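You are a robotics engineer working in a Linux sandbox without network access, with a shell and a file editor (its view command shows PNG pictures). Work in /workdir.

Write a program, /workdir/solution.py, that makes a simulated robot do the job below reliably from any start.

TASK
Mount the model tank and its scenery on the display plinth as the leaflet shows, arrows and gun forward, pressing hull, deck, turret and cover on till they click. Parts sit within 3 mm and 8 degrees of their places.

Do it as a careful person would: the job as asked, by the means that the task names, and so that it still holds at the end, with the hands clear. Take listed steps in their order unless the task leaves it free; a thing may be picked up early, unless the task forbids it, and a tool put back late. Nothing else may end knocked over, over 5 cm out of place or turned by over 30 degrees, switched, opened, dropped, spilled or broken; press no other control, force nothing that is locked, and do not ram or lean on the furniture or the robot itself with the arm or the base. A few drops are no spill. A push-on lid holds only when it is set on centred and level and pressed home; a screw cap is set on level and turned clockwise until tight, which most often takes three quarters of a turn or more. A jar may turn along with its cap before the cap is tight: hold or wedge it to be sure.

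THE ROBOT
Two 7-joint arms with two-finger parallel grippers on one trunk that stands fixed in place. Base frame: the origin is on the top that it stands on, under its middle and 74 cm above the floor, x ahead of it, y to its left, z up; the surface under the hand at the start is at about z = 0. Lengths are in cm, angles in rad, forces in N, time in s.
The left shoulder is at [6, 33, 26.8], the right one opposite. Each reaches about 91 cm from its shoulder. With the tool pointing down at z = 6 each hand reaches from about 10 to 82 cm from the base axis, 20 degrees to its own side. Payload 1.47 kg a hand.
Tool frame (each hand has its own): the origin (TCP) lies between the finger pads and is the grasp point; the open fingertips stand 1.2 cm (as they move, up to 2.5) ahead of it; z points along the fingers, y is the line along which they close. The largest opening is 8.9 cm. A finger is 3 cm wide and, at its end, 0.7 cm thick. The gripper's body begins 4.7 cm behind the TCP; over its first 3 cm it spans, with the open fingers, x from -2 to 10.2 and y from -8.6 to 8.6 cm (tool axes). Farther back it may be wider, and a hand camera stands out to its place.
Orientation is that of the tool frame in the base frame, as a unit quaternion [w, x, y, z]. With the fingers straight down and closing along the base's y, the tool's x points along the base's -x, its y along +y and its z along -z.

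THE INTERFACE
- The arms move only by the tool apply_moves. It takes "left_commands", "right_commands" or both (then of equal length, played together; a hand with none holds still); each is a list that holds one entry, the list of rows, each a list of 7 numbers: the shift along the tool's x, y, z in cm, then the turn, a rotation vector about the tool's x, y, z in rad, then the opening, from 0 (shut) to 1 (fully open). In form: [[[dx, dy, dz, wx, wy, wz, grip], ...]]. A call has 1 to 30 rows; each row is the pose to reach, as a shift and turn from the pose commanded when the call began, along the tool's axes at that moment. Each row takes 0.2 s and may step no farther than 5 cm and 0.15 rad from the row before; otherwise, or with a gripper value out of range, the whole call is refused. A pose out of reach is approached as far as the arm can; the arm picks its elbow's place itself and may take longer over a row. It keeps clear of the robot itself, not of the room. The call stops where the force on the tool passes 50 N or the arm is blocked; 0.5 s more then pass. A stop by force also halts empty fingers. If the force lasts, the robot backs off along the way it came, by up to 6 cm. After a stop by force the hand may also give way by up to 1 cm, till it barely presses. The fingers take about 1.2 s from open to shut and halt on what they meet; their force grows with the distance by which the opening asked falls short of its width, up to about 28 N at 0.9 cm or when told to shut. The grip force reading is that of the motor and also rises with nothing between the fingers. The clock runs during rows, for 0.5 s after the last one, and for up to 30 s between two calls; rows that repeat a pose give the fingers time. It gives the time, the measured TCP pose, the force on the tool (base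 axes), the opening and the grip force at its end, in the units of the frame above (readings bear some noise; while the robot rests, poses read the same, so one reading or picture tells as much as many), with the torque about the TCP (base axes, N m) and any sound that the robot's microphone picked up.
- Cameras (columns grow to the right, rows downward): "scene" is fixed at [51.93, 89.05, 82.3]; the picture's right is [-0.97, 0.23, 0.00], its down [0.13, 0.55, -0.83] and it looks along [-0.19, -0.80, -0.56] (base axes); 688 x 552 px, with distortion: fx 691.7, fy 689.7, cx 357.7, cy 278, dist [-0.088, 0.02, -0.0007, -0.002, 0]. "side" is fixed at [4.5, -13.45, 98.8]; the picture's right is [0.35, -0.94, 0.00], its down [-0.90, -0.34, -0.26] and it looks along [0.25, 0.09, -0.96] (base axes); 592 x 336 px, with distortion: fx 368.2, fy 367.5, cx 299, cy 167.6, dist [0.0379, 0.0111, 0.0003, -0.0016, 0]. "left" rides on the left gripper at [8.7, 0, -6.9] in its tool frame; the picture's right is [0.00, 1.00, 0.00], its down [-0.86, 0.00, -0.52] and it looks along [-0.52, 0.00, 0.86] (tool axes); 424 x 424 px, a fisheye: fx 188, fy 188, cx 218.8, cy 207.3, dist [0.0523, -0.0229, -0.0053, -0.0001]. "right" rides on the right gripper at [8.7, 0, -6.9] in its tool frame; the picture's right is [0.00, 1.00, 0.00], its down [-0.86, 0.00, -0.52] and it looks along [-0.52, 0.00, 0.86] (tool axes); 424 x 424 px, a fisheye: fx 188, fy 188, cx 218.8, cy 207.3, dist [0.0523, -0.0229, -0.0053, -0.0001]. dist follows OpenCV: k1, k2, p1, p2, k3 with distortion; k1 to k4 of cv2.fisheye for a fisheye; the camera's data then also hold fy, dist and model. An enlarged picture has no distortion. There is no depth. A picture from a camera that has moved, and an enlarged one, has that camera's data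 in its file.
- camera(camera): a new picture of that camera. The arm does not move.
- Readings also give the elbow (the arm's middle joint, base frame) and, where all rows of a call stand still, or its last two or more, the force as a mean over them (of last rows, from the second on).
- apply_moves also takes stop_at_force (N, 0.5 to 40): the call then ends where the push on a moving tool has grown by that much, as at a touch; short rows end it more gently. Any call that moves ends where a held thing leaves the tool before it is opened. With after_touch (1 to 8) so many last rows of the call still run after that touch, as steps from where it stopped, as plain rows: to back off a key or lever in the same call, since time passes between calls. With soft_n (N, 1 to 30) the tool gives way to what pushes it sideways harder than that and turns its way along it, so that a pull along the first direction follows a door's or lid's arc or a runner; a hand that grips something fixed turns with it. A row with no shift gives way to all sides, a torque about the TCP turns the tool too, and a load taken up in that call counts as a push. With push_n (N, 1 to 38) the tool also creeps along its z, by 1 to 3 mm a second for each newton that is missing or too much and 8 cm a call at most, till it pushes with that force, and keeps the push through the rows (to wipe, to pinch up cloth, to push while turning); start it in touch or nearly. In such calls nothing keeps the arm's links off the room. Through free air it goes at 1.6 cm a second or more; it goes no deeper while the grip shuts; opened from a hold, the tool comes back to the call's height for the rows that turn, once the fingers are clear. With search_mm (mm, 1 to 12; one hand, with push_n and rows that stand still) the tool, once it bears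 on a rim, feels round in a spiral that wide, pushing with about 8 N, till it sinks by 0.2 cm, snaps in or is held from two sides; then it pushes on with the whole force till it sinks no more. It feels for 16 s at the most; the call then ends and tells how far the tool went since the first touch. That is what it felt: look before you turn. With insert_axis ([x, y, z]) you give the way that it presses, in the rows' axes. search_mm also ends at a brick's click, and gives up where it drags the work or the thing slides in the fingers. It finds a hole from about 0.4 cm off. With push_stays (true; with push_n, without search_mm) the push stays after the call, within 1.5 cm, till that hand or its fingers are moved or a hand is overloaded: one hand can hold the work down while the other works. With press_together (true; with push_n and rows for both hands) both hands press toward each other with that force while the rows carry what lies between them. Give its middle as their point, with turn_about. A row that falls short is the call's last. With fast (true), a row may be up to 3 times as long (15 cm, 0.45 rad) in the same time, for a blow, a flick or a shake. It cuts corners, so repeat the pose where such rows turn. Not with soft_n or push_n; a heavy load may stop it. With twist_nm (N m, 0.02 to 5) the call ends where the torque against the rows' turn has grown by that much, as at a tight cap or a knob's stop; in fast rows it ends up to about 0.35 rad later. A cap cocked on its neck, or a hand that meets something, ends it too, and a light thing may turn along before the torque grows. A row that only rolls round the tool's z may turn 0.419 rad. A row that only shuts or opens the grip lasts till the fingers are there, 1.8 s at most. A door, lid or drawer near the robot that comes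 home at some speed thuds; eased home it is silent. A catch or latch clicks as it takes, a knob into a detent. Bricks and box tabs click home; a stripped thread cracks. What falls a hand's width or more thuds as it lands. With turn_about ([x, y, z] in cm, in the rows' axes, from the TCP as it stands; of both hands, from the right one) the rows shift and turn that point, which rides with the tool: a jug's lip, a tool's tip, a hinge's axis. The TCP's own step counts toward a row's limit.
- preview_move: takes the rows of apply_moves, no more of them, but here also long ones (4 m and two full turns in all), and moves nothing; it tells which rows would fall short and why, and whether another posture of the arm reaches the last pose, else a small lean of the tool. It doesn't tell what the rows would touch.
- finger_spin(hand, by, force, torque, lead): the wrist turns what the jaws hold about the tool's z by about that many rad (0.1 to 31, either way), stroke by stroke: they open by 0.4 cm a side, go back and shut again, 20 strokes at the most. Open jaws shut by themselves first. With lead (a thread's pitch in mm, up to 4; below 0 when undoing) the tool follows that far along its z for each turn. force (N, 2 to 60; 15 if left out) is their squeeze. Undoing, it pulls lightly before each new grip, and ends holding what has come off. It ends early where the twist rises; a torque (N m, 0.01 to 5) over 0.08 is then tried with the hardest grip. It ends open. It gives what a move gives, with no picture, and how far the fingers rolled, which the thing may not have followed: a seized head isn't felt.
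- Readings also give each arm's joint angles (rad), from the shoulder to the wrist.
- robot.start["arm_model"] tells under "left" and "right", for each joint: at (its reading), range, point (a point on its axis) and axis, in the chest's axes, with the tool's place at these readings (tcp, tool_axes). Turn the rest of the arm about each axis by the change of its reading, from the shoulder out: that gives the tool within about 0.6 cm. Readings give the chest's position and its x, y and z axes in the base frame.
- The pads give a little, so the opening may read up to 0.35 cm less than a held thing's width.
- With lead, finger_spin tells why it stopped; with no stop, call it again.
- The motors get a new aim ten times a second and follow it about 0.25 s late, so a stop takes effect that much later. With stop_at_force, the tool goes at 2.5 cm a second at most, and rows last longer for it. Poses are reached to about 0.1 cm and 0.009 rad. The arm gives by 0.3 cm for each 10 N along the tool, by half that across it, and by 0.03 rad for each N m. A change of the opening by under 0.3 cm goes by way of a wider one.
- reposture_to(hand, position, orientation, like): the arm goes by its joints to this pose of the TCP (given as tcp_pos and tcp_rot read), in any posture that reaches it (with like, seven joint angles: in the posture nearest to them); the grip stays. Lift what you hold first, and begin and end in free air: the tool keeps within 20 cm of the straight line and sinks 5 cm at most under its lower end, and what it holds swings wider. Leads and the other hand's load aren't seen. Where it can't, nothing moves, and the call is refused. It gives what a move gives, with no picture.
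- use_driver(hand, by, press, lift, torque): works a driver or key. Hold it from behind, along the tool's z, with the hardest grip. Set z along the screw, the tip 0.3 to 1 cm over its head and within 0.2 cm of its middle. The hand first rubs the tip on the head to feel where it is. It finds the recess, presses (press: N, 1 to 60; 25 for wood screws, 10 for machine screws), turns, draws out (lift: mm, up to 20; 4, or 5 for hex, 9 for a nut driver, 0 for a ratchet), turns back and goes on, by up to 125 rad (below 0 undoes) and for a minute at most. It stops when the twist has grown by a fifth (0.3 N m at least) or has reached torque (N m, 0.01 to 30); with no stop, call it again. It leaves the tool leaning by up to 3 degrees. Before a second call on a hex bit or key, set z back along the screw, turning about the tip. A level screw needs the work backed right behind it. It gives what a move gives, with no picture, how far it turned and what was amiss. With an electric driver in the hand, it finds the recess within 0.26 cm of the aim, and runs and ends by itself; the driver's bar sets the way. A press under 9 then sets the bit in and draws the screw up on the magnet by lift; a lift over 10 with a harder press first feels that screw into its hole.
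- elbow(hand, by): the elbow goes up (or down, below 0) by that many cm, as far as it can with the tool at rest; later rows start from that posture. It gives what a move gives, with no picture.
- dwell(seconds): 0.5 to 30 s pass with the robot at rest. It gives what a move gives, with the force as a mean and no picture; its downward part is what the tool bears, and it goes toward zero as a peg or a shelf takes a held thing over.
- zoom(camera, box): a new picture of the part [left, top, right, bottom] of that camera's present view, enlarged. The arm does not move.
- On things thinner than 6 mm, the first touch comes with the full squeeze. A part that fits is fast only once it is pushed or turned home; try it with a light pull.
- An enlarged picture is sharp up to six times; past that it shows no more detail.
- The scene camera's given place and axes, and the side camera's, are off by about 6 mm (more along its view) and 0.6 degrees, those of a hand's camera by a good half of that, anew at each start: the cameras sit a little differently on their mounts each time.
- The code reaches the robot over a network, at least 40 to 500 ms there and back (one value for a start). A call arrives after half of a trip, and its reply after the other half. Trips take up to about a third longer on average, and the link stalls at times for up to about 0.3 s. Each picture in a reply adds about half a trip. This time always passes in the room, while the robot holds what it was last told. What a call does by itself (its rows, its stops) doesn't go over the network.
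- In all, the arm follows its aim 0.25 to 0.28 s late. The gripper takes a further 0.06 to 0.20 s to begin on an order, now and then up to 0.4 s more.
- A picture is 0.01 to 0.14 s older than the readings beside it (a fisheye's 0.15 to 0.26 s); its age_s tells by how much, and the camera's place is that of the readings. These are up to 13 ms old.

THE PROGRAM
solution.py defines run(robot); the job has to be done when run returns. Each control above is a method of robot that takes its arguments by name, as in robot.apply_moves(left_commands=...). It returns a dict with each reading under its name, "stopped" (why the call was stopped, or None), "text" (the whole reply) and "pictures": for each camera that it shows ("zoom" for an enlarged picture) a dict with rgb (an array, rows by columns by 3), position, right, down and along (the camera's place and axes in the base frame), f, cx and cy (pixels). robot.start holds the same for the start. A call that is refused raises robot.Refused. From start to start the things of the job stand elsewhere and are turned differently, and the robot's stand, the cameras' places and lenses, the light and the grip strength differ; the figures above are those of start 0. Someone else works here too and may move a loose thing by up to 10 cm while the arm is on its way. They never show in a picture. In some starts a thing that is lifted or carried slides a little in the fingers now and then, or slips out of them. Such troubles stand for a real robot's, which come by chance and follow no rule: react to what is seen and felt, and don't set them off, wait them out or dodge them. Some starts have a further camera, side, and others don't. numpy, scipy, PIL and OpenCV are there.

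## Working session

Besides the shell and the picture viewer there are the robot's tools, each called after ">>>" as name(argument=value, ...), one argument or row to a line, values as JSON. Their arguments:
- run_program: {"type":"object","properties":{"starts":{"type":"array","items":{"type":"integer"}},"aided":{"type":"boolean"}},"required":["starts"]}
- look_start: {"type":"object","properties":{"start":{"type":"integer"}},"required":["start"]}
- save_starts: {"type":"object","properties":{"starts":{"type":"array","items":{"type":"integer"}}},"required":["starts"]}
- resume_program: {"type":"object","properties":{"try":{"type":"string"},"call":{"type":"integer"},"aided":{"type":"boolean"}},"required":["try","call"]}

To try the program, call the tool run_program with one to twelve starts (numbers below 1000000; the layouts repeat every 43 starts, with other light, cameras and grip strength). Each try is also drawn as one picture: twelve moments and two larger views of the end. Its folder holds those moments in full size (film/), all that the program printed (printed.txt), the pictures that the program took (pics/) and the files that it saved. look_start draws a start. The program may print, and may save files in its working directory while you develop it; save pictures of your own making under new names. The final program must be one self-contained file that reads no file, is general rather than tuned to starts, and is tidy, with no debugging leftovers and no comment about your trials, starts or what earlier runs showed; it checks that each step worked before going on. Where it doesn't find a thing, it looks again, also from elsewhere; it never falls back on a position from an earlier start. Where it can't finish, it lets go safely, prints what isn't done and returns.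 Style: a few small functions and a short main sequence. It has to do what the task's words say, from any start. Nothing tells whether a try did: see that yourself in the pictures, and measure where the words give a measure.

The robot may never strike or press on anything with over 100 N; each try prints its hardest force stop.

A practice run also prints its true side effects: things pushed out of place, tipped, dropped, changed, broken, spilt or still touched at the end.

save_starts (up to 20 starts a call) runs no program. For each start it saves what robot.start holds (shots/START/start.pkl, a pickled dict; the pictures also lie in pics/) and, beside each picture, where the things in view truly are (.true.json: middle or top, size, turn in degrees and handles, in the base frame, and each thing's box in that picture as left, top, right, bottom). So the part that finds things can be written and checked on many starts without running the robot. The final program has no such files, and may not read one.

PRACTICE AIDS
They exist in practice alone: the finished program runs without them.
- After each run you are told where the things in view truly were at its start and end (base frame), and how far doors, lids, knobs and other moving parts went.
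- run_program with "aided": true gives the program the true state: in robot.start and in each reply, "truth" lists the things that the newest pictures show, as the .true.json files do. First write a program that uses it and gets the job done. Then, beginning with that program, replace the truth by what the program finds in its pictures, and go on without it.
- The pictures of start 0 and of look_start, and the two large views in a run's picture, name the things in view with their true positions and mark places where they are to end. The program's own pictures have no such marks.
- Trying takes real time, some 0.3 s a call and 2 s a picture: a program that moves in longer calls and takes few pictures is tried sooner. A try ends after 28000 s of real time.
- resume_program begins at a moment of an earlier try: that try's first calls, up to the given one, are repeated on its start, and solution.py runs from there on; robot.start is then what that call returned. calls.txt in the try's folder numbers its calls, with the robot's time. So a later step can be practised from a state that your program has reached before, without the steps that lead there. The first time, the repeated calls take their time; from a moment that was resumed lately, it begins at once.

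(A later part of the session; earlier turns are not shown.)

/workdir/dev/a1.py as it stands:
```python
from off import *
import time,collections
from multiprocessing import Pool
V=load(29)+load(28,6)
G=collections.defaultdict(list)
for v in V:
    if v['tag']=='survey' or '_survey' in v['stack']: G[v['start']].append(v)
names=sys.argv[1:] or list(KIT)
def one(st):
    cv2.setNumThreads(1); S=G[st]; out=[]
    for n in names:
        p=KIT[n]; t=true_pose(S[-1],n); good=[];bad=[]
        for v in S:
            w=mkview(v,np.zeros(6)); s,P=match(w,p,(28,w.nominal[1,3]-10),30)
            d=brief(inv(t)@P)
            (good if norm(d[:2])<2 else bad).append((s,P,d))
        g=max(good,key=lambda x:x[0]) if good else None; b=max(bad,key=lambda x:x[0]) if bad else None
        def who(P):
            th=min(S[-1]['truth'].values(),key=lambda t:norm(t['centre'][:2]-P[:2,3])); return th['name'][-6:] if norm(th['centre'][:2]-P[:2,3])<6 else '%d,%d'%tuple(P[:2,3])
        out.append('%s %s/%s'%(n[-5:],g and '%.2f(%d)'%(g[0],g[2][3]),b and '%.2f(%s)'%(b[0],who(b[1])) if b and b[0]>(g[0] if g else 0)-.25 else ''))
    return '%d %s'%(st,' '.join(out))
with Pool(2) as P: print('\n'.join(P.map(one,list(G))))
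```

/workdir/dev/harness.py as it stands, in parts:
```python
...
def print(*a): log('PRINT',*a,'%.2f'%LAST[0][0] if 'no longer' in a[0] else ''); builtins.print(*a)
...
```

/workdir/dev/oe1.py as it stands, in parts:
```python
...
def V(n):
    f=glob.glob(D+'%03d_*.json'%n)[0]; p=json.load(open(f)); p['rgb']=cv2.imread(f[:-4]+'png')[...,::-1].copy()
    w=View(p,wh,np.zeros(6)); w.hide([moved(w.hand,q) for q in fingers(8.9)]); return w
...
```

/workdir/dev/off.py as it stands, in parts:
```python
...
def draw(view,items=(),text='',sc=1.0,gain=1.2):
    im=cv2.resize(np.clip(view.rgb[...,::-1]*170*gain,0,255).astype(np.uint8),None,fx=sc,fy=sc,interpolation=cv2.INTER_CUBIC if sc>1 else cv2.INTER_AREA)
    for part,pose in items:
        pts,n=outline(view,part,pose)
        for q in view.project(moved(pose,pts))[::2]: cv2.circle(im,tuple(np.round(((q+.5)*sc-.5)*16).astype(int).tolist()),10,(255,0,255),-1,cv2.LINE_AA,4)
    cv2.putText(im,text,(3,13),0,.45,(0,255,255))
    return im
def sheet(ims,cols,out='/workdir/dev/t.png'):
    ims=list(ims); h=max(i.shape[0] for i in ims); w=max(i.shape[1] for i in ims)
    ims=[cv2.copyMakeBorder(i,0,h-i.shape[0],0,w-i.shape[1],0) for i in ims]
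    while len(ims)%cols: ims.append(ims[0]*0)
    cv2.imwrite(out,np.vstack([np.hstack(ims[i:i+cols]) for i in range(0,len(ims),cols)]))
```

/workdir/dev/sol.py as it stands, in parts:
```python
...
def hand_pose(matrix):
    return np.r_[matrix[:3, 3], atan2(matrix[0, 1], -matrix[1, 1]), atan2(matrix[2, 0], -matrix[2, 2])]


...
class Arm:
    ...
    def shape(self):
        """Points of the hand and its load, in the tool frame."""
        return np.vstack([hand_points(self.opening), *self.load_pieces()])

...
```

View /workdir/runs/061_start1042/film.png

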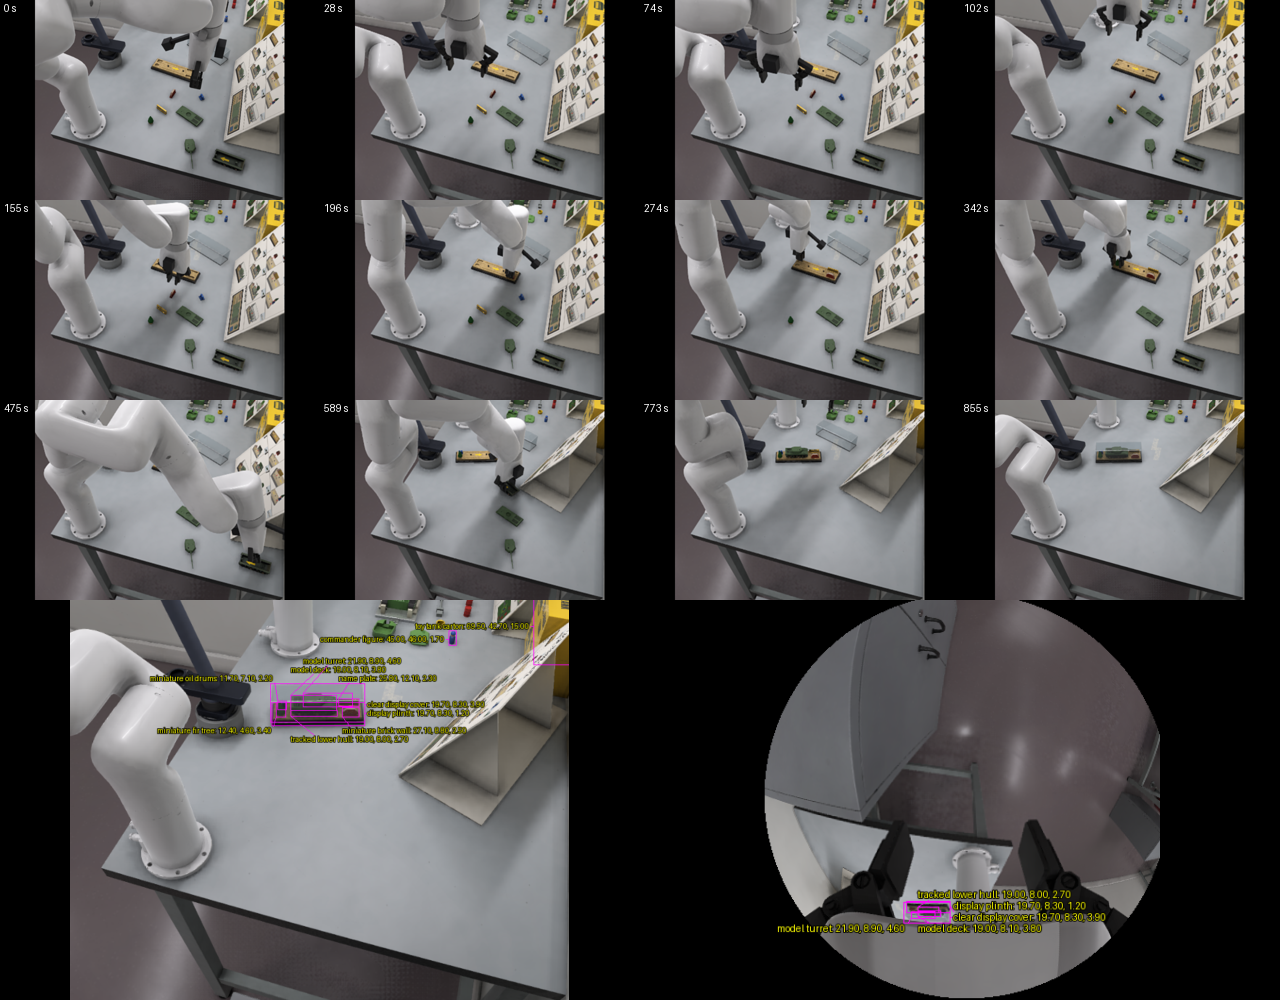

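```bash
cd /workdir; sed -n 150,420p runs/061_start1042/calls.txt | paste - - - - - ; ls runs/061_start1042/pics | wc -l; ls runs/061_start1042/pics | grep png | tr '\n' ' '; ls runs/061_start1042/film; cat dev/oe1.py; cat dev/off.py
```

```text
150 313.5 s apply_moves	151 315.6 s apply_moves	152 319.4 s apply_moves	153 319.6 s zoom	154 321.1 s apply_moves
155 324.6 s apply_moves	156 325.9 s apply_moves	157 330.7 s apply_moves	158 332.6 s apply_moves	159 334.7 s apply_moves
160 339.3 s apply_moves	161 340.4 s apply_moves	162 341.7 s apply_moves	163 343.6 s apply_moves	164 345.5 s apply_moves
165 348.8 s apply_moves	166 349.0 s zoom	167 349.4 s zoom	168 349.6 s zoom	169 349.9 s zoom
170 350.2 s zoom	171 351.6 s apply_moves	172 351.8 s preview_move	173 356.7 s apply_moves	174 363.4 s apply_moves
175 363.6 s zoom	176 365.1 s apply_moves	177 368.8 s apply_moves	178 369.0 s zoom	179 370.4 s apply_moves
180 372.3 s apply_moves	181 373.8 s apply_moves	182 379.5 s apply_moves	183 379.7 s camera	184 382.9 s apply_moves
185 383.1 s zoom	186 385.8 s apply_moves	187 386.0 s zoom	188 389.8 s apply_moves	189 389.9 s zoom
190 390.3 s zoom	191 390.6 s zoom	192 390.9 s zoom	193 391.2 s zoom	194 392.8 s apply_moves
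195 393.0 s preview_move	196 397.9 s apply_moves	197 403.6 s apply_moves	198 404.7 s apply_moves	199 406.0 s apply_moves
200 407.3 s apply_moves	201 412.8 s apply_moves	202 412.9 s camera	203 416.2 s apply_moves	204 416.4 s zoom
205 420.1 s apply_moves	206 420.3 s zoom	207 424.1 s apply_moves	208 424.3 s zoom	209 424.7 s zoom
210 425.0 s zoom	211 425.3 s zoom	212 425.6 s zoom	213 427.2 s apply_moves	214 427.3 s preview_move
215 432.2 s apply_moves	216 438.8 s apply_moves	217 440.1 s apply_moves	218 441.4 s apply_moves	219 442.6 s apply_moves
220 448.3 s apply_moves	221 448.5 s camera	222 451.7 s apply_moves	223 451.9 s zoom	224 454.7 s apply_moves
225 454.9 s zoom	226 459.8 s apply_moves	227 460.0 s zoom	228 460.4 s zoom	229 460.7 s zoom
230 461.0 s zoom	231 461.3 s zoom	232 462.9 s apply_moves	233 463.1 s preview_move	234 468.0 s apply_moves
235 474.8 s apply_moves	236 474.9 s zoom	237 476.4 s apply_moves	238 477.7 s apply_moves	239 479.0 s apply_moves
240 484.6 s apply_moves	241 484.8 s camera	242 488.0 s apply_moves	243 488.2 s zoom	244 491.0 s apply_moves
245 491.1 s zoom	246 494.9 s apply_moves	247 495.1 s zoom	248 495.5 s zoom	249 495.8 s zoom
250 496.1 s zoom	251 496.3 s zoom	252 497.9 s apply_moves	253 498.1 s preview_move	254 503.0 s apply_moves
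255 509.9 s apply_moves	256 510.0 s zoom	257 511.5 s apply_moves	258 515.2 s apply_moves	259 515.4 s zoom
260 517.7 s apply_moves	261 519.7 s apply_moves	262 520.6 s apply_moves	263 522.3 s apply_moves	264 524.4 s apply_moves
265 529.4 s apply_moves	266 529.6 s zoom	267 531.1 s apply_moves	268 533.8 s apply_moves	269 534.9 s apply_moves
270 536.1 s apply_moves	271 537.8 s apply_moves	272 543.5 s apply_moves	273 543.7 s camera	274 547.0 s apply_moves
275 547.2 s zoom	276 551.2 s apply_moves	277 551.4 s zoom	278 555.1 s apply_moves	279 555.3 s camera
280 558.5 s apply_moves	281 558.7 s zoom	282 561.5 s apply_moves	283 561.7 s zoom	284 565.5 s apply_moves
285 565.7 s zoom	286 566.1 s zoom	287 566.4 s zoom	288 566.6 s zoom	289 566.9 s zoom
290 568.5 s apply_moves	291 568.7 s preview_move	292 572.4 s apply_moves	293 579.2 s apply_moves	294 579.4 s zoom
295 581.0 s apply_moves	296 584.7 s apply_moves	297 584.8 s zoom	298 586.9 s apply_moves	299 589.0 s apply_moves
300 589.9 s apply_moves	301 591.6 s apply_moves	302 593.7 s apply_moves	303 598.8 s apply_moves	304 599.0 s zoom
305 600.5 s apply_moves	306 604.0 s apply_moves	307 608.4 s apply_moves	308 609.8 s apply_moves	309 612.8 s apply_moves
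310 614.4 s apply_moves	311 615.5 s apply_moves	312 617.4 s apply_moves	313 618.8 s apply_moves	314 619.0 s preview_move
315 625.3 s apply_moves	316 625.5 s zoom	317 627.0 s apply_moves	318 630.6 s apply_moves	319 630.8 s zoom
320 632.9 s apply_moves	321 634.4 s apply_moves	322 635.3 s apply_moves	323 637.0 s apply_moves	324 639.1 s apply_moves
325 641.4 s apply_moves	326 642.8 s apply_moves	327 644.0 s apply_moves	328 645.9 s apply_moves	329 649.2 s apply_moves
330 649.4 s camera	331 652.5 s apply_moves	332 652.7 s zoom	333 655.5 s apply_moves	334 655.6 s zoom
335 659.2 s apply_moves	336 659.3 s zoom	337 659.7 s zoom	338 660.0 s zoom	339 660.3 s zoom
340 660.5 s zoom	341 662.1 s apply_moves	342 662.3 s preview_move	343 666.0 s apply_moves	344 672.8 s apply_moves
345 673.0 s zoom	346 674.5 s apply_moves	347 678.2 s apply_moves	348 678.4 s zoom	349 680.5 s apply_moves
350 682.5 s apply_moves	351 683.4 s apply_moves	352 685.0 s apply_moves	353 687.1 s apply_moves	354 692.2 s apply_moves
355 692.4 s zoom	356 693.9 s apply_moves	357 696.5 s apply_moves	358 701.5 s apply_moves	359 702.9 s apply_moves
360 705.4 s apply_moves	361 710.1 s apply_moves	362 711.2 s apply_moves	363 712.3 s apply_moves	364 714.0 s apply_moves
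365 715.6 s apply_moves	366 715.8 s preview_move	367 719.6 s apply_moves	368 719.8 s zoom	369 721.3 s apply_moves
370 725.0 s apply_moves	371 725.2 s zoom	372 727.2 s apply_moves	373 728.7 s apply_moves	374 729.6 s apply_moves
375 731.3 s apply_moves	376 733.4 s apply_moves	377 737.3 s apply_moves	378 737.5 s zoom	379 738.9 s apply_moves
380 741.2 s apply_moves	381 746.3 s apply_moves	382 747.7 s apply_moves	383 750.1 s apply_moves	384 751.2 s apply_moves
385 752.3 s apply_moves	386 753.8 s apply_moves	387 755.5 s apply_moves	388 755.7 s preview_move	389 759.5 s apply_moves
390 759.7 s zoom	391 760.9 s apply_moves	392 762.2 s apply_moves	393 763.3 s apply_moves	394 769.0 s apply_moves
395 769.2 s camera	396 772.9 s apply_moves	397 773.1 s zoom	398 775.9 s apply_moves	399 776.1 s zoom
400 785.5 s apply_moves	401 785.7 s zoom	402 786.0 s zoom	403 786.3 s zoom	404 786.6 s zoom
405 786.9 s zoom	406 788.3 s apply_moves	407 788.5 s preview_move	408 792.2 s apply_moves	409 799.2 s apply_moves
410 799.4 s zoom	411 800.9 s apply_moves	412 803.5 s apply_moves	413 803.7 s zoom	414 805.8 s apply_moves
415 807.8 s apply_moves	416 808.9 s apply_moves	417 810.6 s apply_moves	418 812.6 s apply_moves	419 814.2 s elbow
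420 820.5 s apply_moves				
260
000_left.png 000_right.png 000_scene.png 000_side.png 006_right.png 009_right.png 012_right.png 015_right.png 018_right.png 021_zoom.png 023_zoom.png 026_zoom.png 028_zoom.png 031_zoom.png 033_zoom.png 036_zoom.png 038_zoom.png 041_zoom.png 043_zoom.png 046_zoom.png 048_zoom.png 051_zoom.png 053_zoom.png 056_zoom.png 058_zoom.png 061_zoom.png 063_zoom.png 069_zoom.png 072_zoom.png 076_zoom.png 079_zoom.png 083_zoom.png 086_zoom.png 091_zoom.png 094_zoom.png 103_zoom.png 119_zoom.png 123_zoom.png 131_zoom.png 147_zoom.png 150_zoom.png 158_zoom.png 174_zoom.png 178_zoom.png 185_zoom.png 200_zoom.png 201_zoom.png 202_zoom.png 203_zoom.png 204_zoom.png 210_zoom.png 213_zoom.png 218_right.png 221_zoom.png 223_zoom.png 225_zoom.png 226_zoom.png 227_zoom.png 228_zoom.png 229_zoom.png 239_right.png 241_zoom.png 243_zoom.png 245_zoom.png 246_zoom.png 247_zoom.png 249_zoom.png 250_zoom.png 260_right.png 262_zoom.png 264_zoom.png 266_zoom.png 267_zoom.png 268_zoom.png 269_zoom.png 270_zoom.png 276_zoom.png 281_right.png 283_zoom.png 285_zoom.png 287_zoom.png 288_zoom.png 289_zoom.png 290_zoom.png 291_zoom.png 297_zoom.png 300_zoom.png 307_zoom.png 315_right.png 317_zoom.png 319_zoom.png 321_right.png 324_zoom.png 326_zoom.png 328_zoom.png 329_zoom.png 330_zoom.png 331_zoom.png 332_zoom.png 337_zoom.png 340_zoom.png 348_zoom.png 361_zoom.png 364_zoom.png 375_right.png 377_zoom.png 379_zoom.png 382_zoom.png 383_zoom.png 384_zoom.png 385_zoom.png 386_zoom.png 391_zoom.png 394_zoom.png 401_zoom.png 415_zoom.png 418_zoom.png 426_zoom.png 438_zoom.png 443_right.png 446_zoom.png 448_zoom.png 450_zoom.png 451_zoom.png 452_zoom.png 453_zoom.png 454_zoom.png 459_zoom.png 462_zoom.png 471_zoom.png 00_0s.png
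01_28s.png
02_74s.png
03_102s.png
04_155s.png
05_196s.png
06_274s.png
07_342s.png
08_475s.png
09_589s.png
10_773s.png
11_855s.png
from off import *
import json,time
D='/workdir/runs/054_start1011/pics/'
wh=np.median(cv2.imread(D+'000_right.png')[-55:-25,180:260,::-1],axis=(0,1))
def V(n):
    f=glob.glob(D+'%03d_*.json'%n)[0]; p=json.load(open(f)); p['rgb']=cv2.imread(f[:-4]+'png')[...,::-1].copy()
    w=View(p,wh,np.zeros(6)); w.hide([moved(w.hand,q) for q in fingers(8.9)]); return w
if __name__=='__main__':
    c=KIT['cover']; c.known=True
    ims=[]
    for n in (380,382,384,391,393,395,397,442,479,501,524,589):
        v=V(n); print(n,v.eye); ims.append(draw(v,text=str(n),sc=380/v.rgb.shape[0]))
    sheet(ims,4)
import sys,pickle,glob; sys.path.insert(0,'/workdir/dev')
from sol import *
np.set_printoptions(precision=3,suppress=True,linewidth=200)
TN={'plinth':'display plinth','wall':'miniature brick wall','name plate':'name plate','drums':'miniature oil drums','tree':'miniature fir tree','hull':'tracked lower hull','deck':'model deck','turret':'model turret','cover':'clear display cover'}
KIT={p.name:p for p in make_kit()}
def load(run,start='*'):
    out=[]
    for f in sorted(glob.glob('/workdir/runs/%03d_start%s/views.pkl'%(run,start))):
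        V=pickle.load(open(f,'rb'))
        for v in V: v['run']=run; v['start']=int(f.split('start')[1].split('/')[0])
        out+=V
    return out
WH={}
def white(v):
    k=v['run'],v['start'],v['side']
    if k not in WH: WH[k]=np.median(cv2.imread('/workdir/runs/%03d_start%d/pics/000_%s.png'%k)[-55:-25,180:260,::-1],axis=(0,1))
    return WH[k]
def mkview(v,err=None,load=True):
    p=dict(v['pic'],rgb=cv2.imdecode(v['pic']['rgb'],-1))
    hid=[moved(v['hold'],q) for q in KIT[v['load']].pieces] if load and v['load'] and v['load']!='cover' else []
    w=View(p,white(v),v['err'] if err is None else err); w.hide([moved(w.hand,q) for q in (*fingers(v['opening']),*hid)]); return w
def true_pose(v,name):
    t=v['truth'].get(TN[name])
    if t is None: return None
    return frame(*t['centre'][:2],t['foot_top_z'][0] if t['foot_top_z'][0]>.3 else 0,np.radians(t['yaw']))@frame({'hull':.08,'turret':2.9}.get(name,0))
def brief(T): return np.r_[T[:3,3],np.degrees(Rotation.from_matrix(T[:3,:3]).as_euler('ZYX'))].round(3)
def draw(view,items=(),text='',sc=1.0,gain=1.2):
    im=cv2.resize(np.clip(view.rgb[...,::-1]*170*gain,0,255).astype(np.uint8),None,fx=sc,fy=sc,interpolation=cv2.INTER_CUBIC if sc>1 else cv2.INTER_AREA)
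    for part,pose in items:
        pts,n=outline(view,part,pose)
        for q in view.project(moved(pose,pts))[::2]: cv2.circle(im,tuple(np.round(((q+.5)*sc-.5)*16).astype(int).tolist()),10,(255,0,255),-1,cv2.LINE_AA,4)
    cv2.putText(im,text,(3,13),0,.45,(0,255,255))
    return im
def sheet(ims,cols,out='/workdir/dev/t.png'):
    ims=list(ims); h=max(i.shape[0] for i in ims); w=max(i.shape[1] for i in ims)
    ims=[cv2.copyMakeBorder(i,0,h-i.shape[0],0,w-i.shape[1],0) for i in ims]
    while len(ims)%cols: ims.append(ims[0]*0)
    cv2.imwrite(out,np.vstack([np.hstack(ims[i:i+cols]) for i in range(0,len(ims),cols)]))
```

```bash
cd /workdir/dev; sed -i "s#054_start1011#061_start1042#" oe1.py; cat > /tmp/a.py <<'E'
from oe1 import *
ims=[]
for n in (9,210,213,218,221,239,241,260,262,276,281,283,297,300,307,315):
    v=V(n); print(n,v.eye.round(1),hand_pose(v.hand).round(2)); ims.append(draw(v,text=str(n),sc=380/v.rgb.shape[0]))
sheet(ims,4)
E
PYTHONPATH=. python3 /tmp/a.py
```

```text
Traceback (most recent call last):
  File "/tmp/a.py", line 1, in <module>
    from oe1 import *
  File "/workdir/dev/oe1.py", line 1, in <module>
    from off import *
  File "/workdir/dev/off.py", line 2, in <module>
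    from sol import *
  File "/workdir/dev/sol.py", line 12, in <module>
    import cv2
ModuleNotFoundError: No module named 'cv2'
```

View /workdir/dev/t.png

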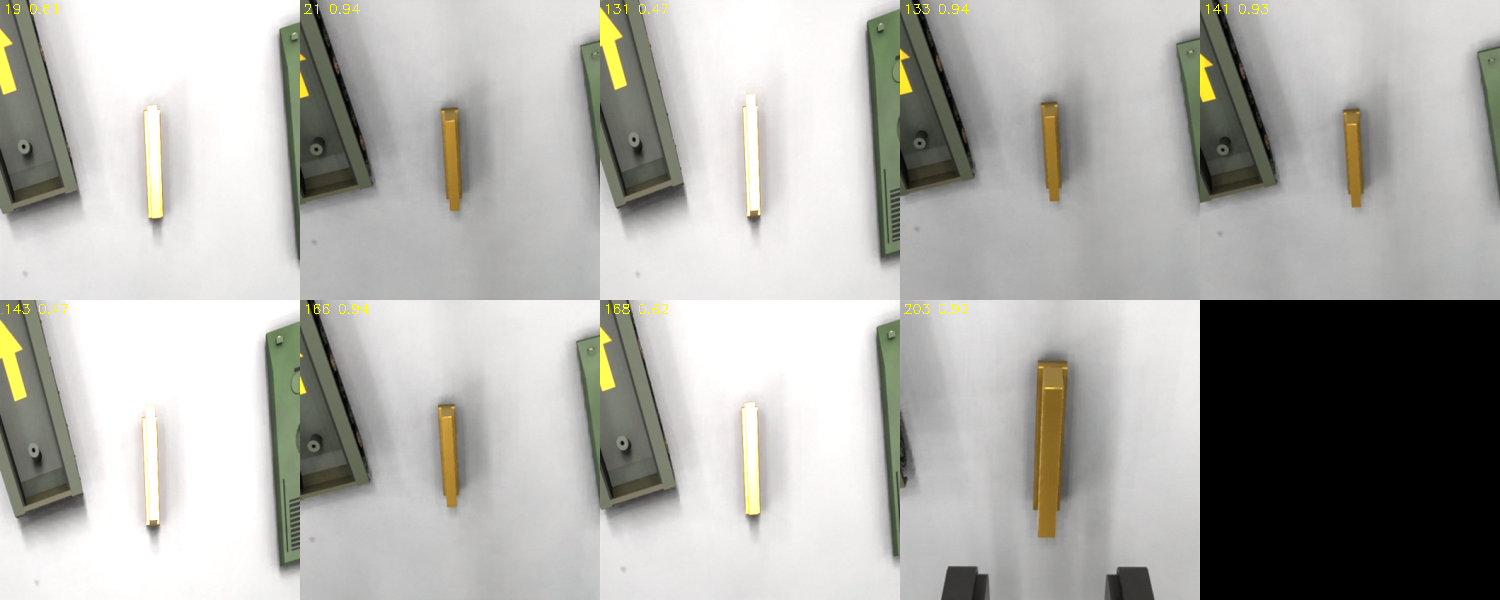

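```bash
cd /workdir/dev; echo $PYTHONPATH; cp /tmp/a.py a1.py; python3 a1.py
```

```text
9 [ 27.2 -37.8  34. ] [ 27.13 -46.48  27.07   1.57   0.01]
210 [ 63.7 -33.   18.5] [ 56.68 -32.38   9.89  -0.09   0.21]
213 [ 63.3 -33.9  12.2] [ 56.34 -32.95   3.63  -0.13   0.21]
218 [ 27.  -38.1  34. ] [ 27.02 -46.73  27.11   1.57   0.  ]
221 [ 26.9 -22.4  34. ] [ 26.94 -31.07  27.07   1.57   0.  ]
239 [ 27.1 -30.9  33.9] [ 27.06 -39.57  26.92   1.57   0.  ]
241 [ 27.  -39.4  33.9] [ 27.   -48.07  26.99   1.58   0.  ]
260 [ 27.3 -23.   34. ] [ 27.29 -31.63  27.06   1.57  -0.  ]
262 [ 27.  -18.8  33.9] [ 26.96 -27.46  27.02   1.57  -0.  ]
276 [ 68.  -32.3  19.7] [ 62.63 -31.82   9.98  -0.09   0.39]
281 [ 27.1 -38.   33.8] [ 27.07 -46.65  26.88   1.57   0.  ]
283 [ 26.9 -22.5  34. ] [ 26.94 -31.14  27.06   1.57   0.  ]
297 [ 69.8 -32.3  18.2] [ 62.77 -31.64   9.67  -0.09   0.21]
300 [ 71.5 -32.7  12.2] [ 64.51 -31.96   3.65  -0.11   0.21]
307 [35.7  0.7 19.4] [28.75  1.83 10.9  -0.16  0.21]
315 [26.9 13.  34. ] [26.89  4.37 27.07  1.57  0.  ]
```

View /workdir/dev/t.png

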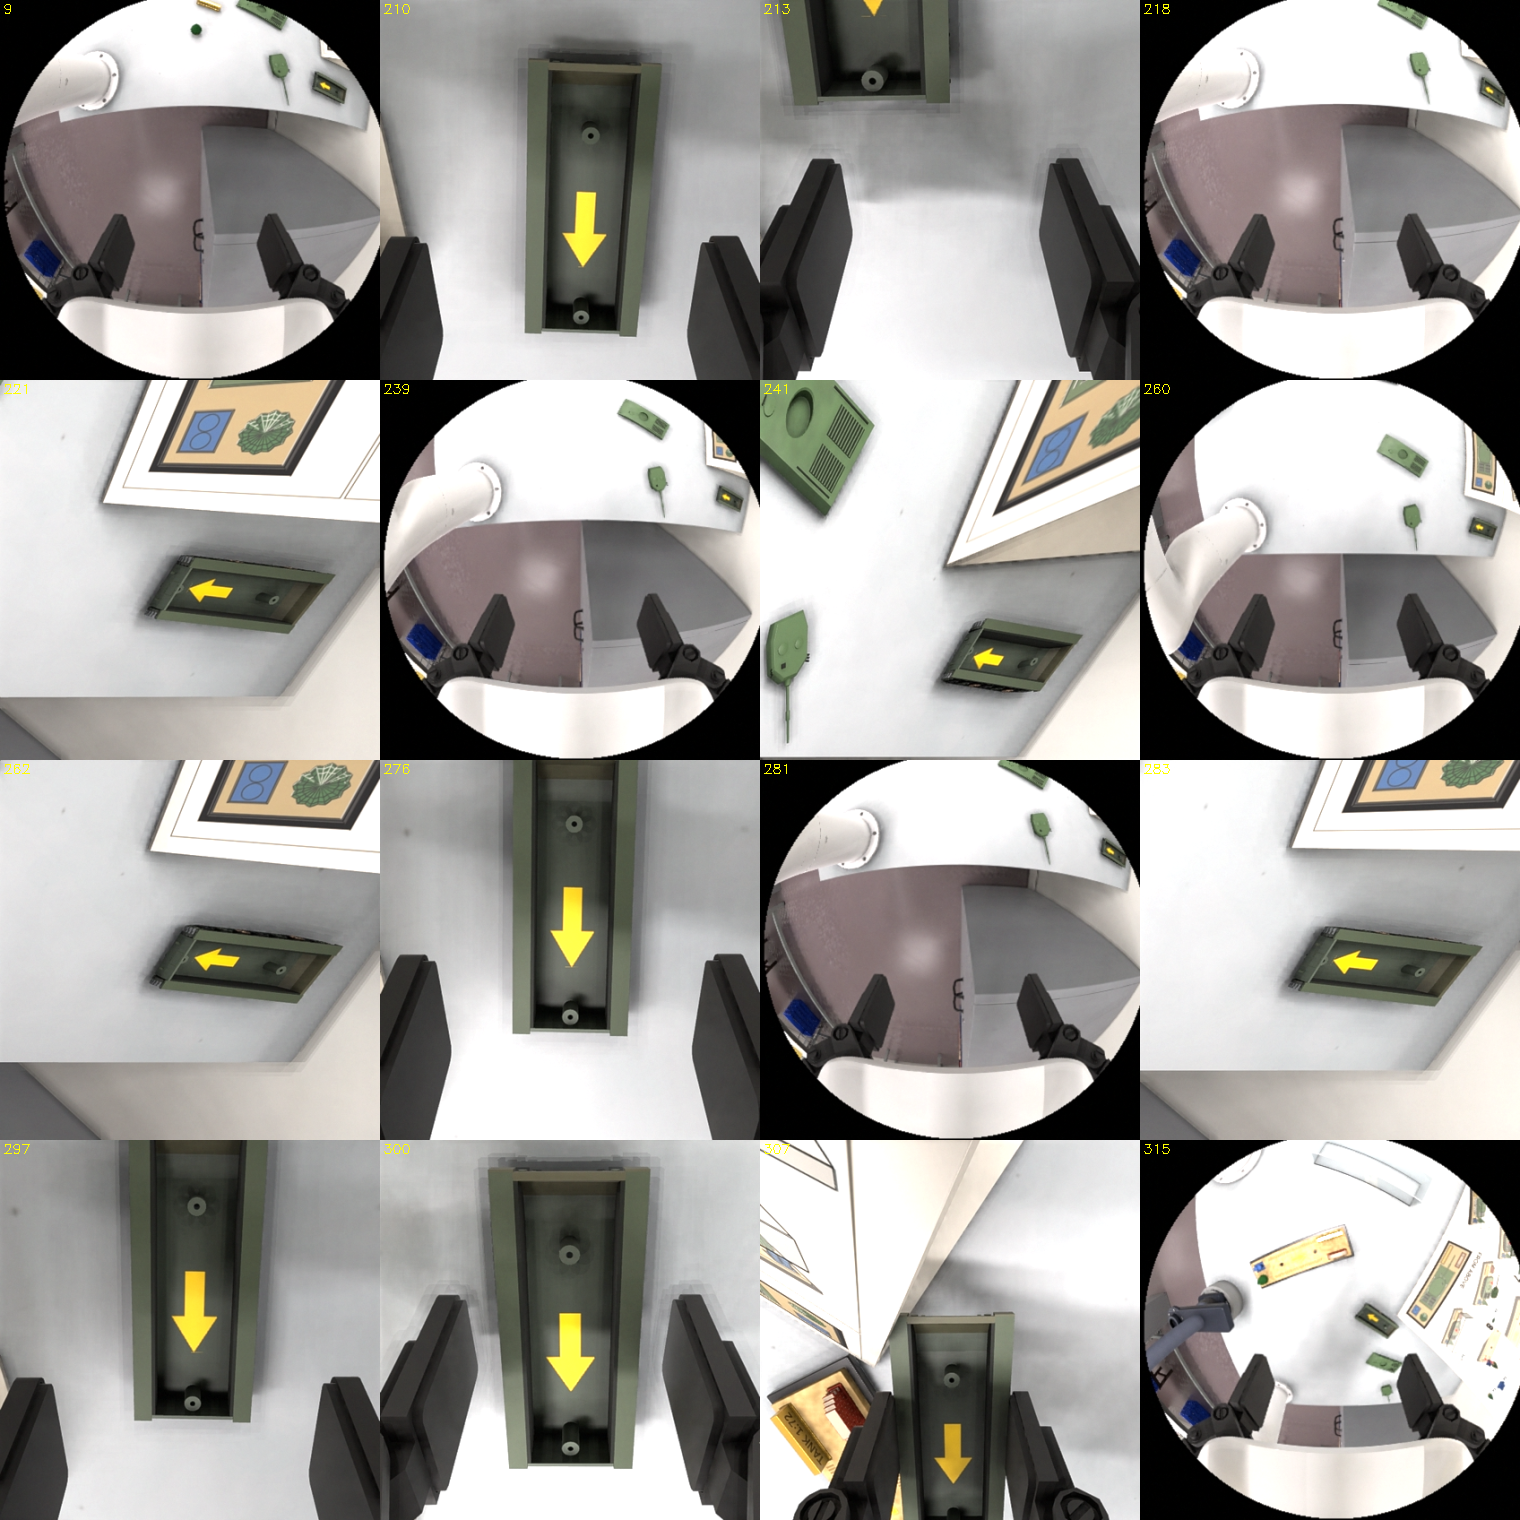

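```bash
cd /workdir/dev; cat pl.py; ls; ls ../shots | tr '\n' ' '; ls ../shots/10 ../shots/10/pics; cat src/1_geometry.py
```

```text
# offline planner check on all layouts with true poses
from off import *
import json
from multiprocessing import Pool
class R:
    Refused=KeyError
def things(s):
    T={}
    for f in glob.glob('/workdir/shots/%d/pics/*.true.json'%s):
        J=json.load(open(f)); J=J if isinstance(J,list) else J.get('things',J)
        for t in J: T[t['name']]=t
    return T
def mkjob(s):
    r=R(); r.start=pickle.load(open('/workdir/shots/%d/start.pkl'%s,'rb')); j=Job(r); v=dict(truth=things(s))
    for p in j.kit:
        p.pose=true_pose(v,p.name); p.known=True; p.lost=False
        if p.pose is not None: j.places.append(p.pose[:2,3])
    return j
def one(s):
    j=mkjob(s); out=[]
    if j.plinth.pose is None: return s,'no plinth'
    for p in j.parts:
        if p.pose is None: out.append('?'); continue
        c,a,k=j.ranked(p,p.pose,j.onward(p,p.pose))[0]; t='%s%.1f'%(a.side[0],c)
        if c>7:
            c2,a2,k2=j.ranked(p,p.pose,shifts(p,j.handy_places(p)))[0]
            t='[%s %s %s: %s%.1f'%(p.name,brief(p.pose)[[0,1,3]].round(),t,a2.side[0],c2)
            if min(c,c2)>7.5:
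                for c3,a3,k3 in j.ranked(p,p.pose,drags(p,j.open_places(p)))[:1]: t+=' drag %s%.1f %s %s'%(a3.side[0],c3,hand_pose(p.pose@k3.grip).round(1),(k3.goal-p.pose)[:2,3].round(1))
            t+=']'
        out.append(t); j.seats[p]=inv(j.plinth.pose)@k.goal
    return s,brief(j.plinth.pose)[[0,1,3]].round(),' '.join(out)
if __name__=='__main__':
    for r in Pool().map(one,[int(a) for a in sys.argv[1:]] or range(43)): print(*r)
a.txt
a1.py
a2.py
a3.py
am.py
b.txt
ba.py
ba1.py
ba2.py
ba3.py
build.sh
c1.py
c2.py
c3.py
cal.pkl
cam1.py
cam2.py
ck.py
cn.py
common.py
cover46.pkl
coverup.pkl
cpairs.pkl
cross.py
drop.py
e1.py
e2.py
e3.py
e4.py
ed.py
endchk.py
flip.py
h1.py
harness.py
hullv.pkl
k1.py
k2.py
lay1.png
lay2.png
layouts.py
lf.py
lg.py
lgp.py
m.png
m1.py
m2.py
m3.py
m4.py
m_deck.png
m_drums.png
m_hull.png
m_plate.png
m_tree.png
m_turret.png
m_wall.png
meas.pkl
mode.py
motion.py
np1.py
o1.py
o2.py
oe1.py
oe2.py
oe3.py
oe4.py
off.py
p1.py
p2.py
pairs39.pkl
par0.pkl
par8.pkl
pl.py
pl46.pkl
plinthv.pkl
plm.pkl
ps.py
q1.py
q2.py
q3.py
q4.py
q5.py
q6.py
q7.py
q8.py
q9.py
r1.py
r2.py
r3.py
r4.py
r5.py
rg.sh
s2.py
s3.py
sk.py
sol.py
sol_old.py
src
src_039
src_046
src_048
src_051
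src_052
src_054
src_058
src_059
st.py
stub.py
survey.py
t.png
t1.py
t2.png
tile.py
tr.py
x1.py
x2.py
x3.py
x4.py
x5.py
0 1 10 11 12 13 14 15 16 17 18 19 2 20 21 22 23 24 25 26 27 28 29 3 30 31 32 33 34 35 36 37 38 39 4 40 41 42 5 6 7 8 9 ../shots/10:
pics
start.pkl

../shots/10/pics:
000_left.json
000_left.png
000_left.true.json
000_right.json
000_right.png
000_right.true.json
000_scene.json
000_scene.png
000_scene.true.json
000_side.json
000_side.png
000_side.true.json
"""Mounts the model tank and its scenery on the display plinth.

Parts are found by colour and outline with the hand cameras, gripped across their sides and lowered
into their seats by touch. Lengths are in cm and angles in rad. A frame is a 4 x 4 matrix. A hand's
pose is (x, y, z, yaw, tilt): yaw is the side on which its camera is, and tilt raises the camera.
"""
from contextlib import suppress
from dataclasses import dataclass
from itertools import combinations_with_replacement, islice, product
from math import atan2, cos, pi, sin, sqrt

import cv2
import numpy as np
from numpy.linalg import inv, norm
from scipy.ndimage import gaussian_filter1d, map_coordinates
from scipy.optimize import least_squares
from scipy.spatial.transform import Rotation


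class Setback(Exception):
    """A step did not work, but may when it is tried again."""


# ---------------------------------------------------------------- geometry

def frame(x=0.0, y=0.0, z=0.0, yaw=0.0, pitch=0.0, roll=0.0):
    matrix = np.eye(4)
    matrix[:3, :3] = Rotation.from_euler("ZYX", [yaw, pitch, roll]).as_matrix()
    matrix[:3, 3] = x, y, z
    return matrix


def nudge(change):
    """The frame of a shift and a rotation vector."""
    matrix = np.eye(4)
    matrix[:3, :3] = cv2.Rodrigues(np.array(change[3:], float))[0]
    matrix[:3, 3] = change[:3]
    return matrix


def change_of(matrix):
    return np.r_[matrix[:3, 3], Rotation.from_matrix(matrix[:3, :3]).as_rotvec()]


def moved(matrix, points):
    return np.asarray(points) @ matrix[:3, :3].T + matrix[:3, 3]


def hand_frame(pose):
    return frame(*pose[:4], -pose[4], pi)


def hand_pose(matrix):
    return np.r_[matrix[:3, 3], atan2(matrix[0, 1], -matrix[1, 1]), atan2(matrix[2, 0], -matrix[2, 2])]


def raised(pose, height):
    return pose + np.array([0, 0, height, 0, 0])


def wrap(angle):
    return (angle + pi) % (2 * pi) - pi


def difference(pose, other):
    return np.r_[pose[:3] - other[:3], wrap(pose[3:] - other[3:])]


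def mirrored(*points):
    return np.r_[points, np.multiply(points, [1, -1, 1])].astype(float)


def box(length, width, low, high, x=0.0, y=0.0):
    return np.array(list(product((x - length / 2, x + length / 2), (y - width / 2, y + width / 2), (low, high))))


def lathe(*rings, x=0.0):
    """A round body, given by (radius, height) pairs."""
    return np.array([(x + r * cos(a), r * sin(a), z) for r, z in rings for a in np.arange(20) * pi / 10])
```

```bash
cd /workdir/dev; cat src/2_kit.py src/3_vision.py
```

```text
# ---------------------------------------------------------------- the kit

ONE_WAY = [(0, 0), (pi, pi)]
EITHER_WAY = list(product((0, pi), repeat=2))
ANY_WAY = list(product(np.arange(8) * pi / 4, (pi / 2, -pi / 2)))

# Colours are RGB as shares of the table's.
TABLE, RIM, BLACK, SAND = (1, 1, 1), (0.55, 0.55, 0.55), (0.38, 0.37, 0.35), (0.92, 0.76, 0.51)
BRICK, MORTAR, BRASS, YELLOW = (0.59, 0.33, 0.26), (0.9, 0.71, 0.6), (0.86, 0.7, 0.34), (1.3, 1.07, 0.3)
BLUE, FIR, OLIVE, SOOT = (0.29, 0.43, 0.69), (0.21, 0.42, 0.21), (0.33, 0.35, 0.3), (0.25, 0.25, 0.25)
GREEN, GRILLE, LETTERING, GLASS = (0.45, 0.54, 0.39), (0.35, 0.4, 0.31), (0.6, 0.5, 0.28), (0.966, 1.035, 1)


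@dataclass(eq=False)
class Part:
    """A part in its own frame: the origin is under its middle, and its front is toward -x."""
    name: str
    pieces: list                # convex point sets that make up its outline
    paints: list                # (point set, colour) pairs that draw it, in this order
    tint: tuple                 # RGB weights under which it is brighter than its surroundings
    seat: tuple = (0, 0, 0)     # its place in the plinth's frame
    depth: float = 0.0          # how far it sinks into its seat
    width: float = 0.0          # between the fingers
    grip: float = 0.0           # height of the fingertips over its foot
    ways: list = None           # the hand's yaw on the part and over the plinth
    clicks: bool = False
    clear: bool = False
    falls: tuple = ()           # pitch and roll, in degrees, at which it can lie on its side
    solids: list = None         # the room that it takes up, where that is more than the pieces
    par: float = 0.87           # the likeness at which a find is sure
    pose: np.ndarray = None     # where it was last seen
    likeness: float = 0.0       # how well it matched there
    known: bool = False         # it has been found at some time
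    lost: bool = True           # it has to be looked for
    tries: int = 0

    def __post_init__(self):
        self.solids = self.solids or self.pieces
        self.points = np.vstack(self.solids)
        self.spots = np.vstack([list(product(*map(np.linspace, s.min(0), s.max(0), (7, 3, 2)))) for s in self.solids])
        self.radius = norm(self.points[:, :2], axis=1).max()
        self.colour = self.paints[len(self.pieces) - 1][1]

    def was_near(self, pose):
        return self.known and norm(pose[:2, 3] - self.pose[:2, 3]) < 18

    def lying(self, pitch, roll):
        """Its frame when it lies on the table, turned by so many degrees."""
        turn = frame(0, 0, 0, 0, *np.radians([pitch, roll]))
        return frame(*-turn[:2, 2], -moved(turn, self.points)[:, 2].min()) @ turn

    def rests(self):
        """The frames in which it may lie; at first it stands."""
        return [np.eye(4), *(self.lying(*fall) for fall in self.falls * self.known)]

    def on_table(self):
        rests = *self.rests(), *(self.lying(pitch, 0) for pitch in (90, 180, 270))
        return any(np.allclose(self.pose[2], rest[2]) for rest in rests)

    def top(self):
        return moved(self.pose, self.points)[:, 2].max()


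def painted(colour, *pieces):
    return [(piece, colour) for piece in pieces]


def arrow(tip, z):
    return painted(YELLOW, mirrored((tip, 0, z), (tip + 1.38, 0.81, z)), box(1.7, 0.68, z, z, x=tip + 2.15))


def make_kit():
    """The plinth, and then the parts in the order of the leaflet."""
    base, ground = box(20.4, 6.4, 0, 1), box(19.31, 5.32, 1.1, 1.8)
    wall = [box(3.6, 1, 0, 0.4), *(box(3.47 - 0.475 * i, 0.69, 0.4, 1.555 + 0.239 * i) for i in range(4))]
    plate = [box(4.6, 0.8, 0, 0.4), box(4.6, 0.5, 0.4, 1.85)]
    drums = [box(2, 1.6, 0, 0.4), *(lathe((0.429, 0.4), (0.429, 1.72), x=x) for x in (-0.457, 0.457))]
    tree = [lathe((0.8, 0), (0.8, 0.4)), lathe((0.95, 0.7), (0.95, 1.4), (0.72, 2.4), (0.03, 4.2))]
    hull = [box(9.82, 4.1, 1.65, 1.8),
            mirrored((-5, 2, 1.4), (4.85, 2, 1.4), (-5, 2, 0.85), (4.85, 2, 0.85), (-3.7, 2, 0), (3.5, 2, 0))]
    deck = [mirrored((-4.92, 2.03, 0.33), (4.92, 2.03, 0.33), (-3.35, 1.94, 1), (4.84, 1.94, 1)), box(8.7, 2.5, 0, 0.3)]
    octagon = [(-2.34, 0.69), (-1.33, 1.66), (1.12, 1.66), (2.34, 1.245)]
    turret = [mirrored(*[(x, y, z) for x, y in octagon for z in (0.35, 1.2)]), box(5.9, 0.22, 0.8, 1, x=-5.25)]
    sight, rim = box(0.25, 0.25, 1.5, 1.5, -1.15, 0.68), box(19.8, 5.8, 0, 0.15)
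    case = box(19.8, 5.8, 0, 5.8)
    bars = [bar * (side, side, 1) for bar in (box(20, 0.4, 0, 0.3, y=2.8), box(0.4, 6, 0, 0.3, x=9.8)) for side in (1, -1)]
    return [
        Part("plinth", [ground], [(base, BLACK), (ground, SAND), *arrow(-1.61, 1.8)], (0.5, 0.5, -1),
             solids=[base, ground]),
        Part("wall", wall, [*painted(BRICK, *wall), (box(2.8, 0.6, 2.1, 2.1), MORTAR)], (1, -0.7, -0.7),
             (-7.2, 1.7, 1.3), 0.5, 0.71, 0.75, EITHER_WAY, falls=((0, 95),), par=0.82),
        Part("name plate", plate, [*painted(BRASS, *plate), (box(3.8, 0, 0.85, 1.4), LETTERING)], (0.5, 0.5, -1.2),
             (-6.9, -1.8, 1.3), 0.5, 0.53, 0.75, EITHER_WAY, falls=((0, 96),), par=0.82),
        Part("drums", drums, painted(BLUE, *drums), (-1, -0.3, 1),
             (7.99, -1.33, 1.3), 0.5, 0.83, 0.75, EITHER_WAY, falls=((0, 106), (95, 0))),
        Part("tree", tree, list(zip(tree, (SAND, FIR))), (-0.4, 0.2, -0.6),
             (8.1, 1.3, 1.3), 0.5, 2.0, 0.7, ANY_WAY, falls=((0, 99),)),
        Part("hull", hull, painted(OLIVE, *hull) + arrow(-2.77, 0.63), (-0.4, 0, -0.4),
             (0.85, 0, 1.8), 0.25, 4.09, 0.6, ONE_WAY, clicks=True),
        Part("deck", deck, [*painted(GREEN, *deck), (box(2.4, 3, 1, 1, x=3.2), GRILLE)], (-0.5, 1, -0.8),
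             (0.85, 0, 3.27), 0.3, 3.96, 0.48, ONE_WAY, clicks=True),
        Part("turret", turret, [*painted(GREEN, *turret), (sight, SOOT)], (-0.5, 1, -0.8),
             (0.63, 0, 3.9), 0.37, 3.43, 0.48, ONE_WAY, clicks=True,
             solids=[turret[0], box(5.9, 1.6, 0.35, 1.2, x=-5.25), box(2, 2, 0, 1.5)]),
        Part("cover", [rim], [(case, GLASS), *painted(RIM, *bars)], (-0.3, -0.3, -0.3),
             (0, 0, 1), 0.8, 5.82, 3.0, EITHER_WAY, clicks=True, clear=True,
             falls=((0, 90), (0, 180)), solids=[case], par=0.68),
    ]


# ---------------------------------------------------------------- measuring by outline

MOUNT = np.array([[0, -0.8557, -0.5175, 8.673], [1, 0, 0, 0], [0, -0.5175, 0.8557, -6.917], [0, 0, 0, 1]])
CAST = (0.96, 0.99, 1)  # the table's hue beside white


def project(lens, camera, points):
    seen = (points - camera[:3, 3]) @ camera[:3, :3]
    if lens.get("model") == "fisheye":
        off_axis = np.hypot(seen[..., :1], seen[..., 1:2]) + 1e-9
        angle = np.arctan2(off_axis, seen[..., 2:])
        scale = angle * np.polyval([*lens["dist"][::-1], 1], angle ** 2) / off_axis
    else:
        scale = 1 / np.maximum(seen[..., 2:], 0.5)
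    return seen[..., :2] * scale * lens["f"] + [lens["cx"], lens["cy"]]


def zoom_box(lens, camera, points):
    """The box in the fisheye picture whose enlargement, which is free of distortion, shows the points."""
    rays = np.clip(project(dict(f=1, cx=0, cy=0), camera, points), (-1.6, -1.4), (1.6, 0.8))
    middle, half = (rays.min(0) + rays.max(0)) / 2, max(0.19, np.ptp(rays, axis=0).max() / 2 + 0.08)
    square = np.array([[(middle[0] + x, middle[1] + y, 1) for x in (-half, half)] for y in (-half, half)])
    corners = project(lens, np.eye(4), square)
    edges = corners[:, 0, 0].max(), corners[0, :, 1].max(), corners[:, 1, 0].min(), corners[1, :, 1].min()
    return [int(edge) for edge in np.clip(np.add(edges, (-2, -2, 3, 3)), 0, lens["rgb"].shape[0] - 1)]


class View:
    """A picture of a hand's camera, with a mask of what is hidden in it and a drawing of what is expected."""

    def __init__(self, picture, white, mount_error):
        self.picture, self.mount_error = picture, mount_error
        self.rgb = (picture["rgb"] / white / CAST).astype(np.float32)
        self.nominal = np.eye(4)
        self.nominal[:3] = np.transpose([picture[key] for key in ("right", "down", "along", "position")])
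        self.eye, self.hand = self.nominal[:3, 3], self.nominal @ inv(MOUNT)
        self.hidden, self.backdrop = np.zeros(self.rgb.shape[:2], np.uint8), np.ones_like(self.rgb)
        if picture.get("model") == "fisheye":
            self.hidden = cv2.dilate(cv2.erode(np.uint8(picture["rgb"].max(2) < 12), np.ones((5, 5))), np.ones((15, 15)))

    def hide(self, pieces):
        self.hidden |= cv2.dilate(self.mask(pieces), np.ones((15, 15)))

    def project(self, points):
        return project(self.picture, self.nominal @ nudge(self.mount_error), points)

    def mask(self, pieces):
        mask = np.zeros(self.rgb.shape[:2], np.uint8)
        for piece in pieces:
            fill(mask, self.project(piece), 1)
        return mask


def fill(image, pixels, value):
    cv2.fillConvexPoly(image, cv2.convexHull(np.round(pixels * 16).astype(np.int32)), value, shift=4)


def outline(view, part, pose):
    """Points of the part that lie on its visible outline, with their outward directions in the picture."""
    points, normals = [], []
    for piece in part.pieces:
        pixels = view.project(moved(pose, piece))
        corners = cv2.convexHull(pixels.astype(np.float32), returnPoints=False).ravel()
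        for i, j in zip(corners, np.roll(corners, -1)):
            side = pixels[j] - pixels[i]
            count = int(np.clip(norm(side) / 3, 1, 300))
            points.extend(piece[i] + np.outer((np.arange(count) + 0.5) / count, piece[j] - piece[i]))
            normals.extend([side[::-1] * [1, -1] / (norm(side) + 1e-9)] * count)
    points, normals = np.array(points), np.array(normals)
    covered = view.mask([moved(pose, piece) for piece in part.pieces]) | view.hidden
    covered = np.pad(covered[5:-5, 5:-5], 5, constant_values=1)
    beside = view.project(moved(pose, points)) + 2 * normals
    visible = map_coordinates(covered, beside.T[::-1], order=0, cval=1) == 0
    return points[visible], normals[visible]


def nearest_edges(view, part, pose, reach):
    """Pairs the outline with the edges within `reach` pixels, and tells which of those are distinct."""
    points, normals = outline(view, part, pose)
    if len(points) < 20:
        raise Setback(f"the {part.name} went out of sight")
    contrast = cv2.GaussianBlur(view.rgb, (0, 0), 0.7)
    contrast = (np.log(0.2 + contrast) if reach > 3 else contrast) @ part.tint   # the log hides shading but shifts edges
    steps = np.arange(-reach - 3, reach + 3.1, 0.5)
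    pixels = view.project(moved(pose, points))
    lines = pixels[:, None] + steps[:, None] * normals[:, None]
    fall = -gaussian_filter1d(map_coordinates(contrast, lines.T[::-1], order=1, mode="nearest").T, 2, order=1)
    peak = (fall * np.exp(-0.5 * (steps / reach) ** 2))[:, 6:-6].argmax(1) + 6
    before, at, after = (fall[np.arange(len(peak)), peak + i] for i in (-1, 0, 1))
    offset = steps[peak] + np.clip(0.25 * (before - after) / np.minimum(before - 2 * at + after, -1e-9), -0.5, 0.5)
    distinct = (at > np.maximum(before, after)) & (at > max(0.006, 0.25 * np.median(at)))
    return points, normals, pixels + offset[:, None] * normals, distinct


def misfit(view, pose, edges):
    points, normals, pixels, distinct = edges
    return ((view.project(moved(pose, points)) - pixels) * normals).sum(1)[distinct]


def shifted(pose, x, y, yaw):
    """The pose slid over the table and turned on the spot."""
    return frame(*(pose[:3, 3] + (x, y, 0)), yaw) @ frame(*-pose[:3, 3]) @ pose


def solve(errors, count, reach):
    """The small amounts that do away with most of the errors; those that are far out count little."""
    def softened(amounts):
        sizes = errors(amounts) / scale
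        return np.r_[scale * np.sign(sizes) * np.sqrt(np.log1p(sizes ** 2)), 10 * amounts]

    scale = max(0.7, reach / 4)
    return least_squares(softened, np.zeros(count), x_scale="jac", max_nfev=15).x


def fit(view, part, pose):
    """The pose near the given one at which the part's outline lies on the picture's edges."""
    pixels_per_cm = view.picture["f"] / norm(pose[:3, 3] - view.eye)
    for reach in np.geomspace(np.clip(0.3 * pixels_per_cm, 6, 16), 3, 4).round():
        edges = nearest_edges(view, part, pose, reach)
        pose = shifted(pose, *solve(lambda x: misfit(view, shifted(pose, *x), edges), 3, reach))
    return pose


def support(view, part, pose):
    """The share of the outline that the picture bears out."""
    edges = nearest_edges(view, part, pose, 4)
    return (abs(misfit(view, pose, edges)) < 2).sum() / len(edges[0])


def fit_mount(views, part, pose):
    """Finds a part's pose together with the mount error that several views of it share."""
    mount_error = views[0].mount_error
    for reach in (24, 14, 8, 5, 3):
        edges = [nearest_edges(view, part, pose, reach) for view in views]
        so_far = mount_error.copy()

        def errors(x):
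            mount_error[:] = so_far + x[3:]
            trial = shifted(pose, *x[:3])
            return np.concatenate([*map(misfit, views, [trial] * len(views), edges), mount_error[3:] / 0.005])

        amounts = solve(errors, 9, reach)
        mount_error[:] = so_far + amounts[3:]
        pose = shifted(pose, *amounts[:3])
    return pose
```

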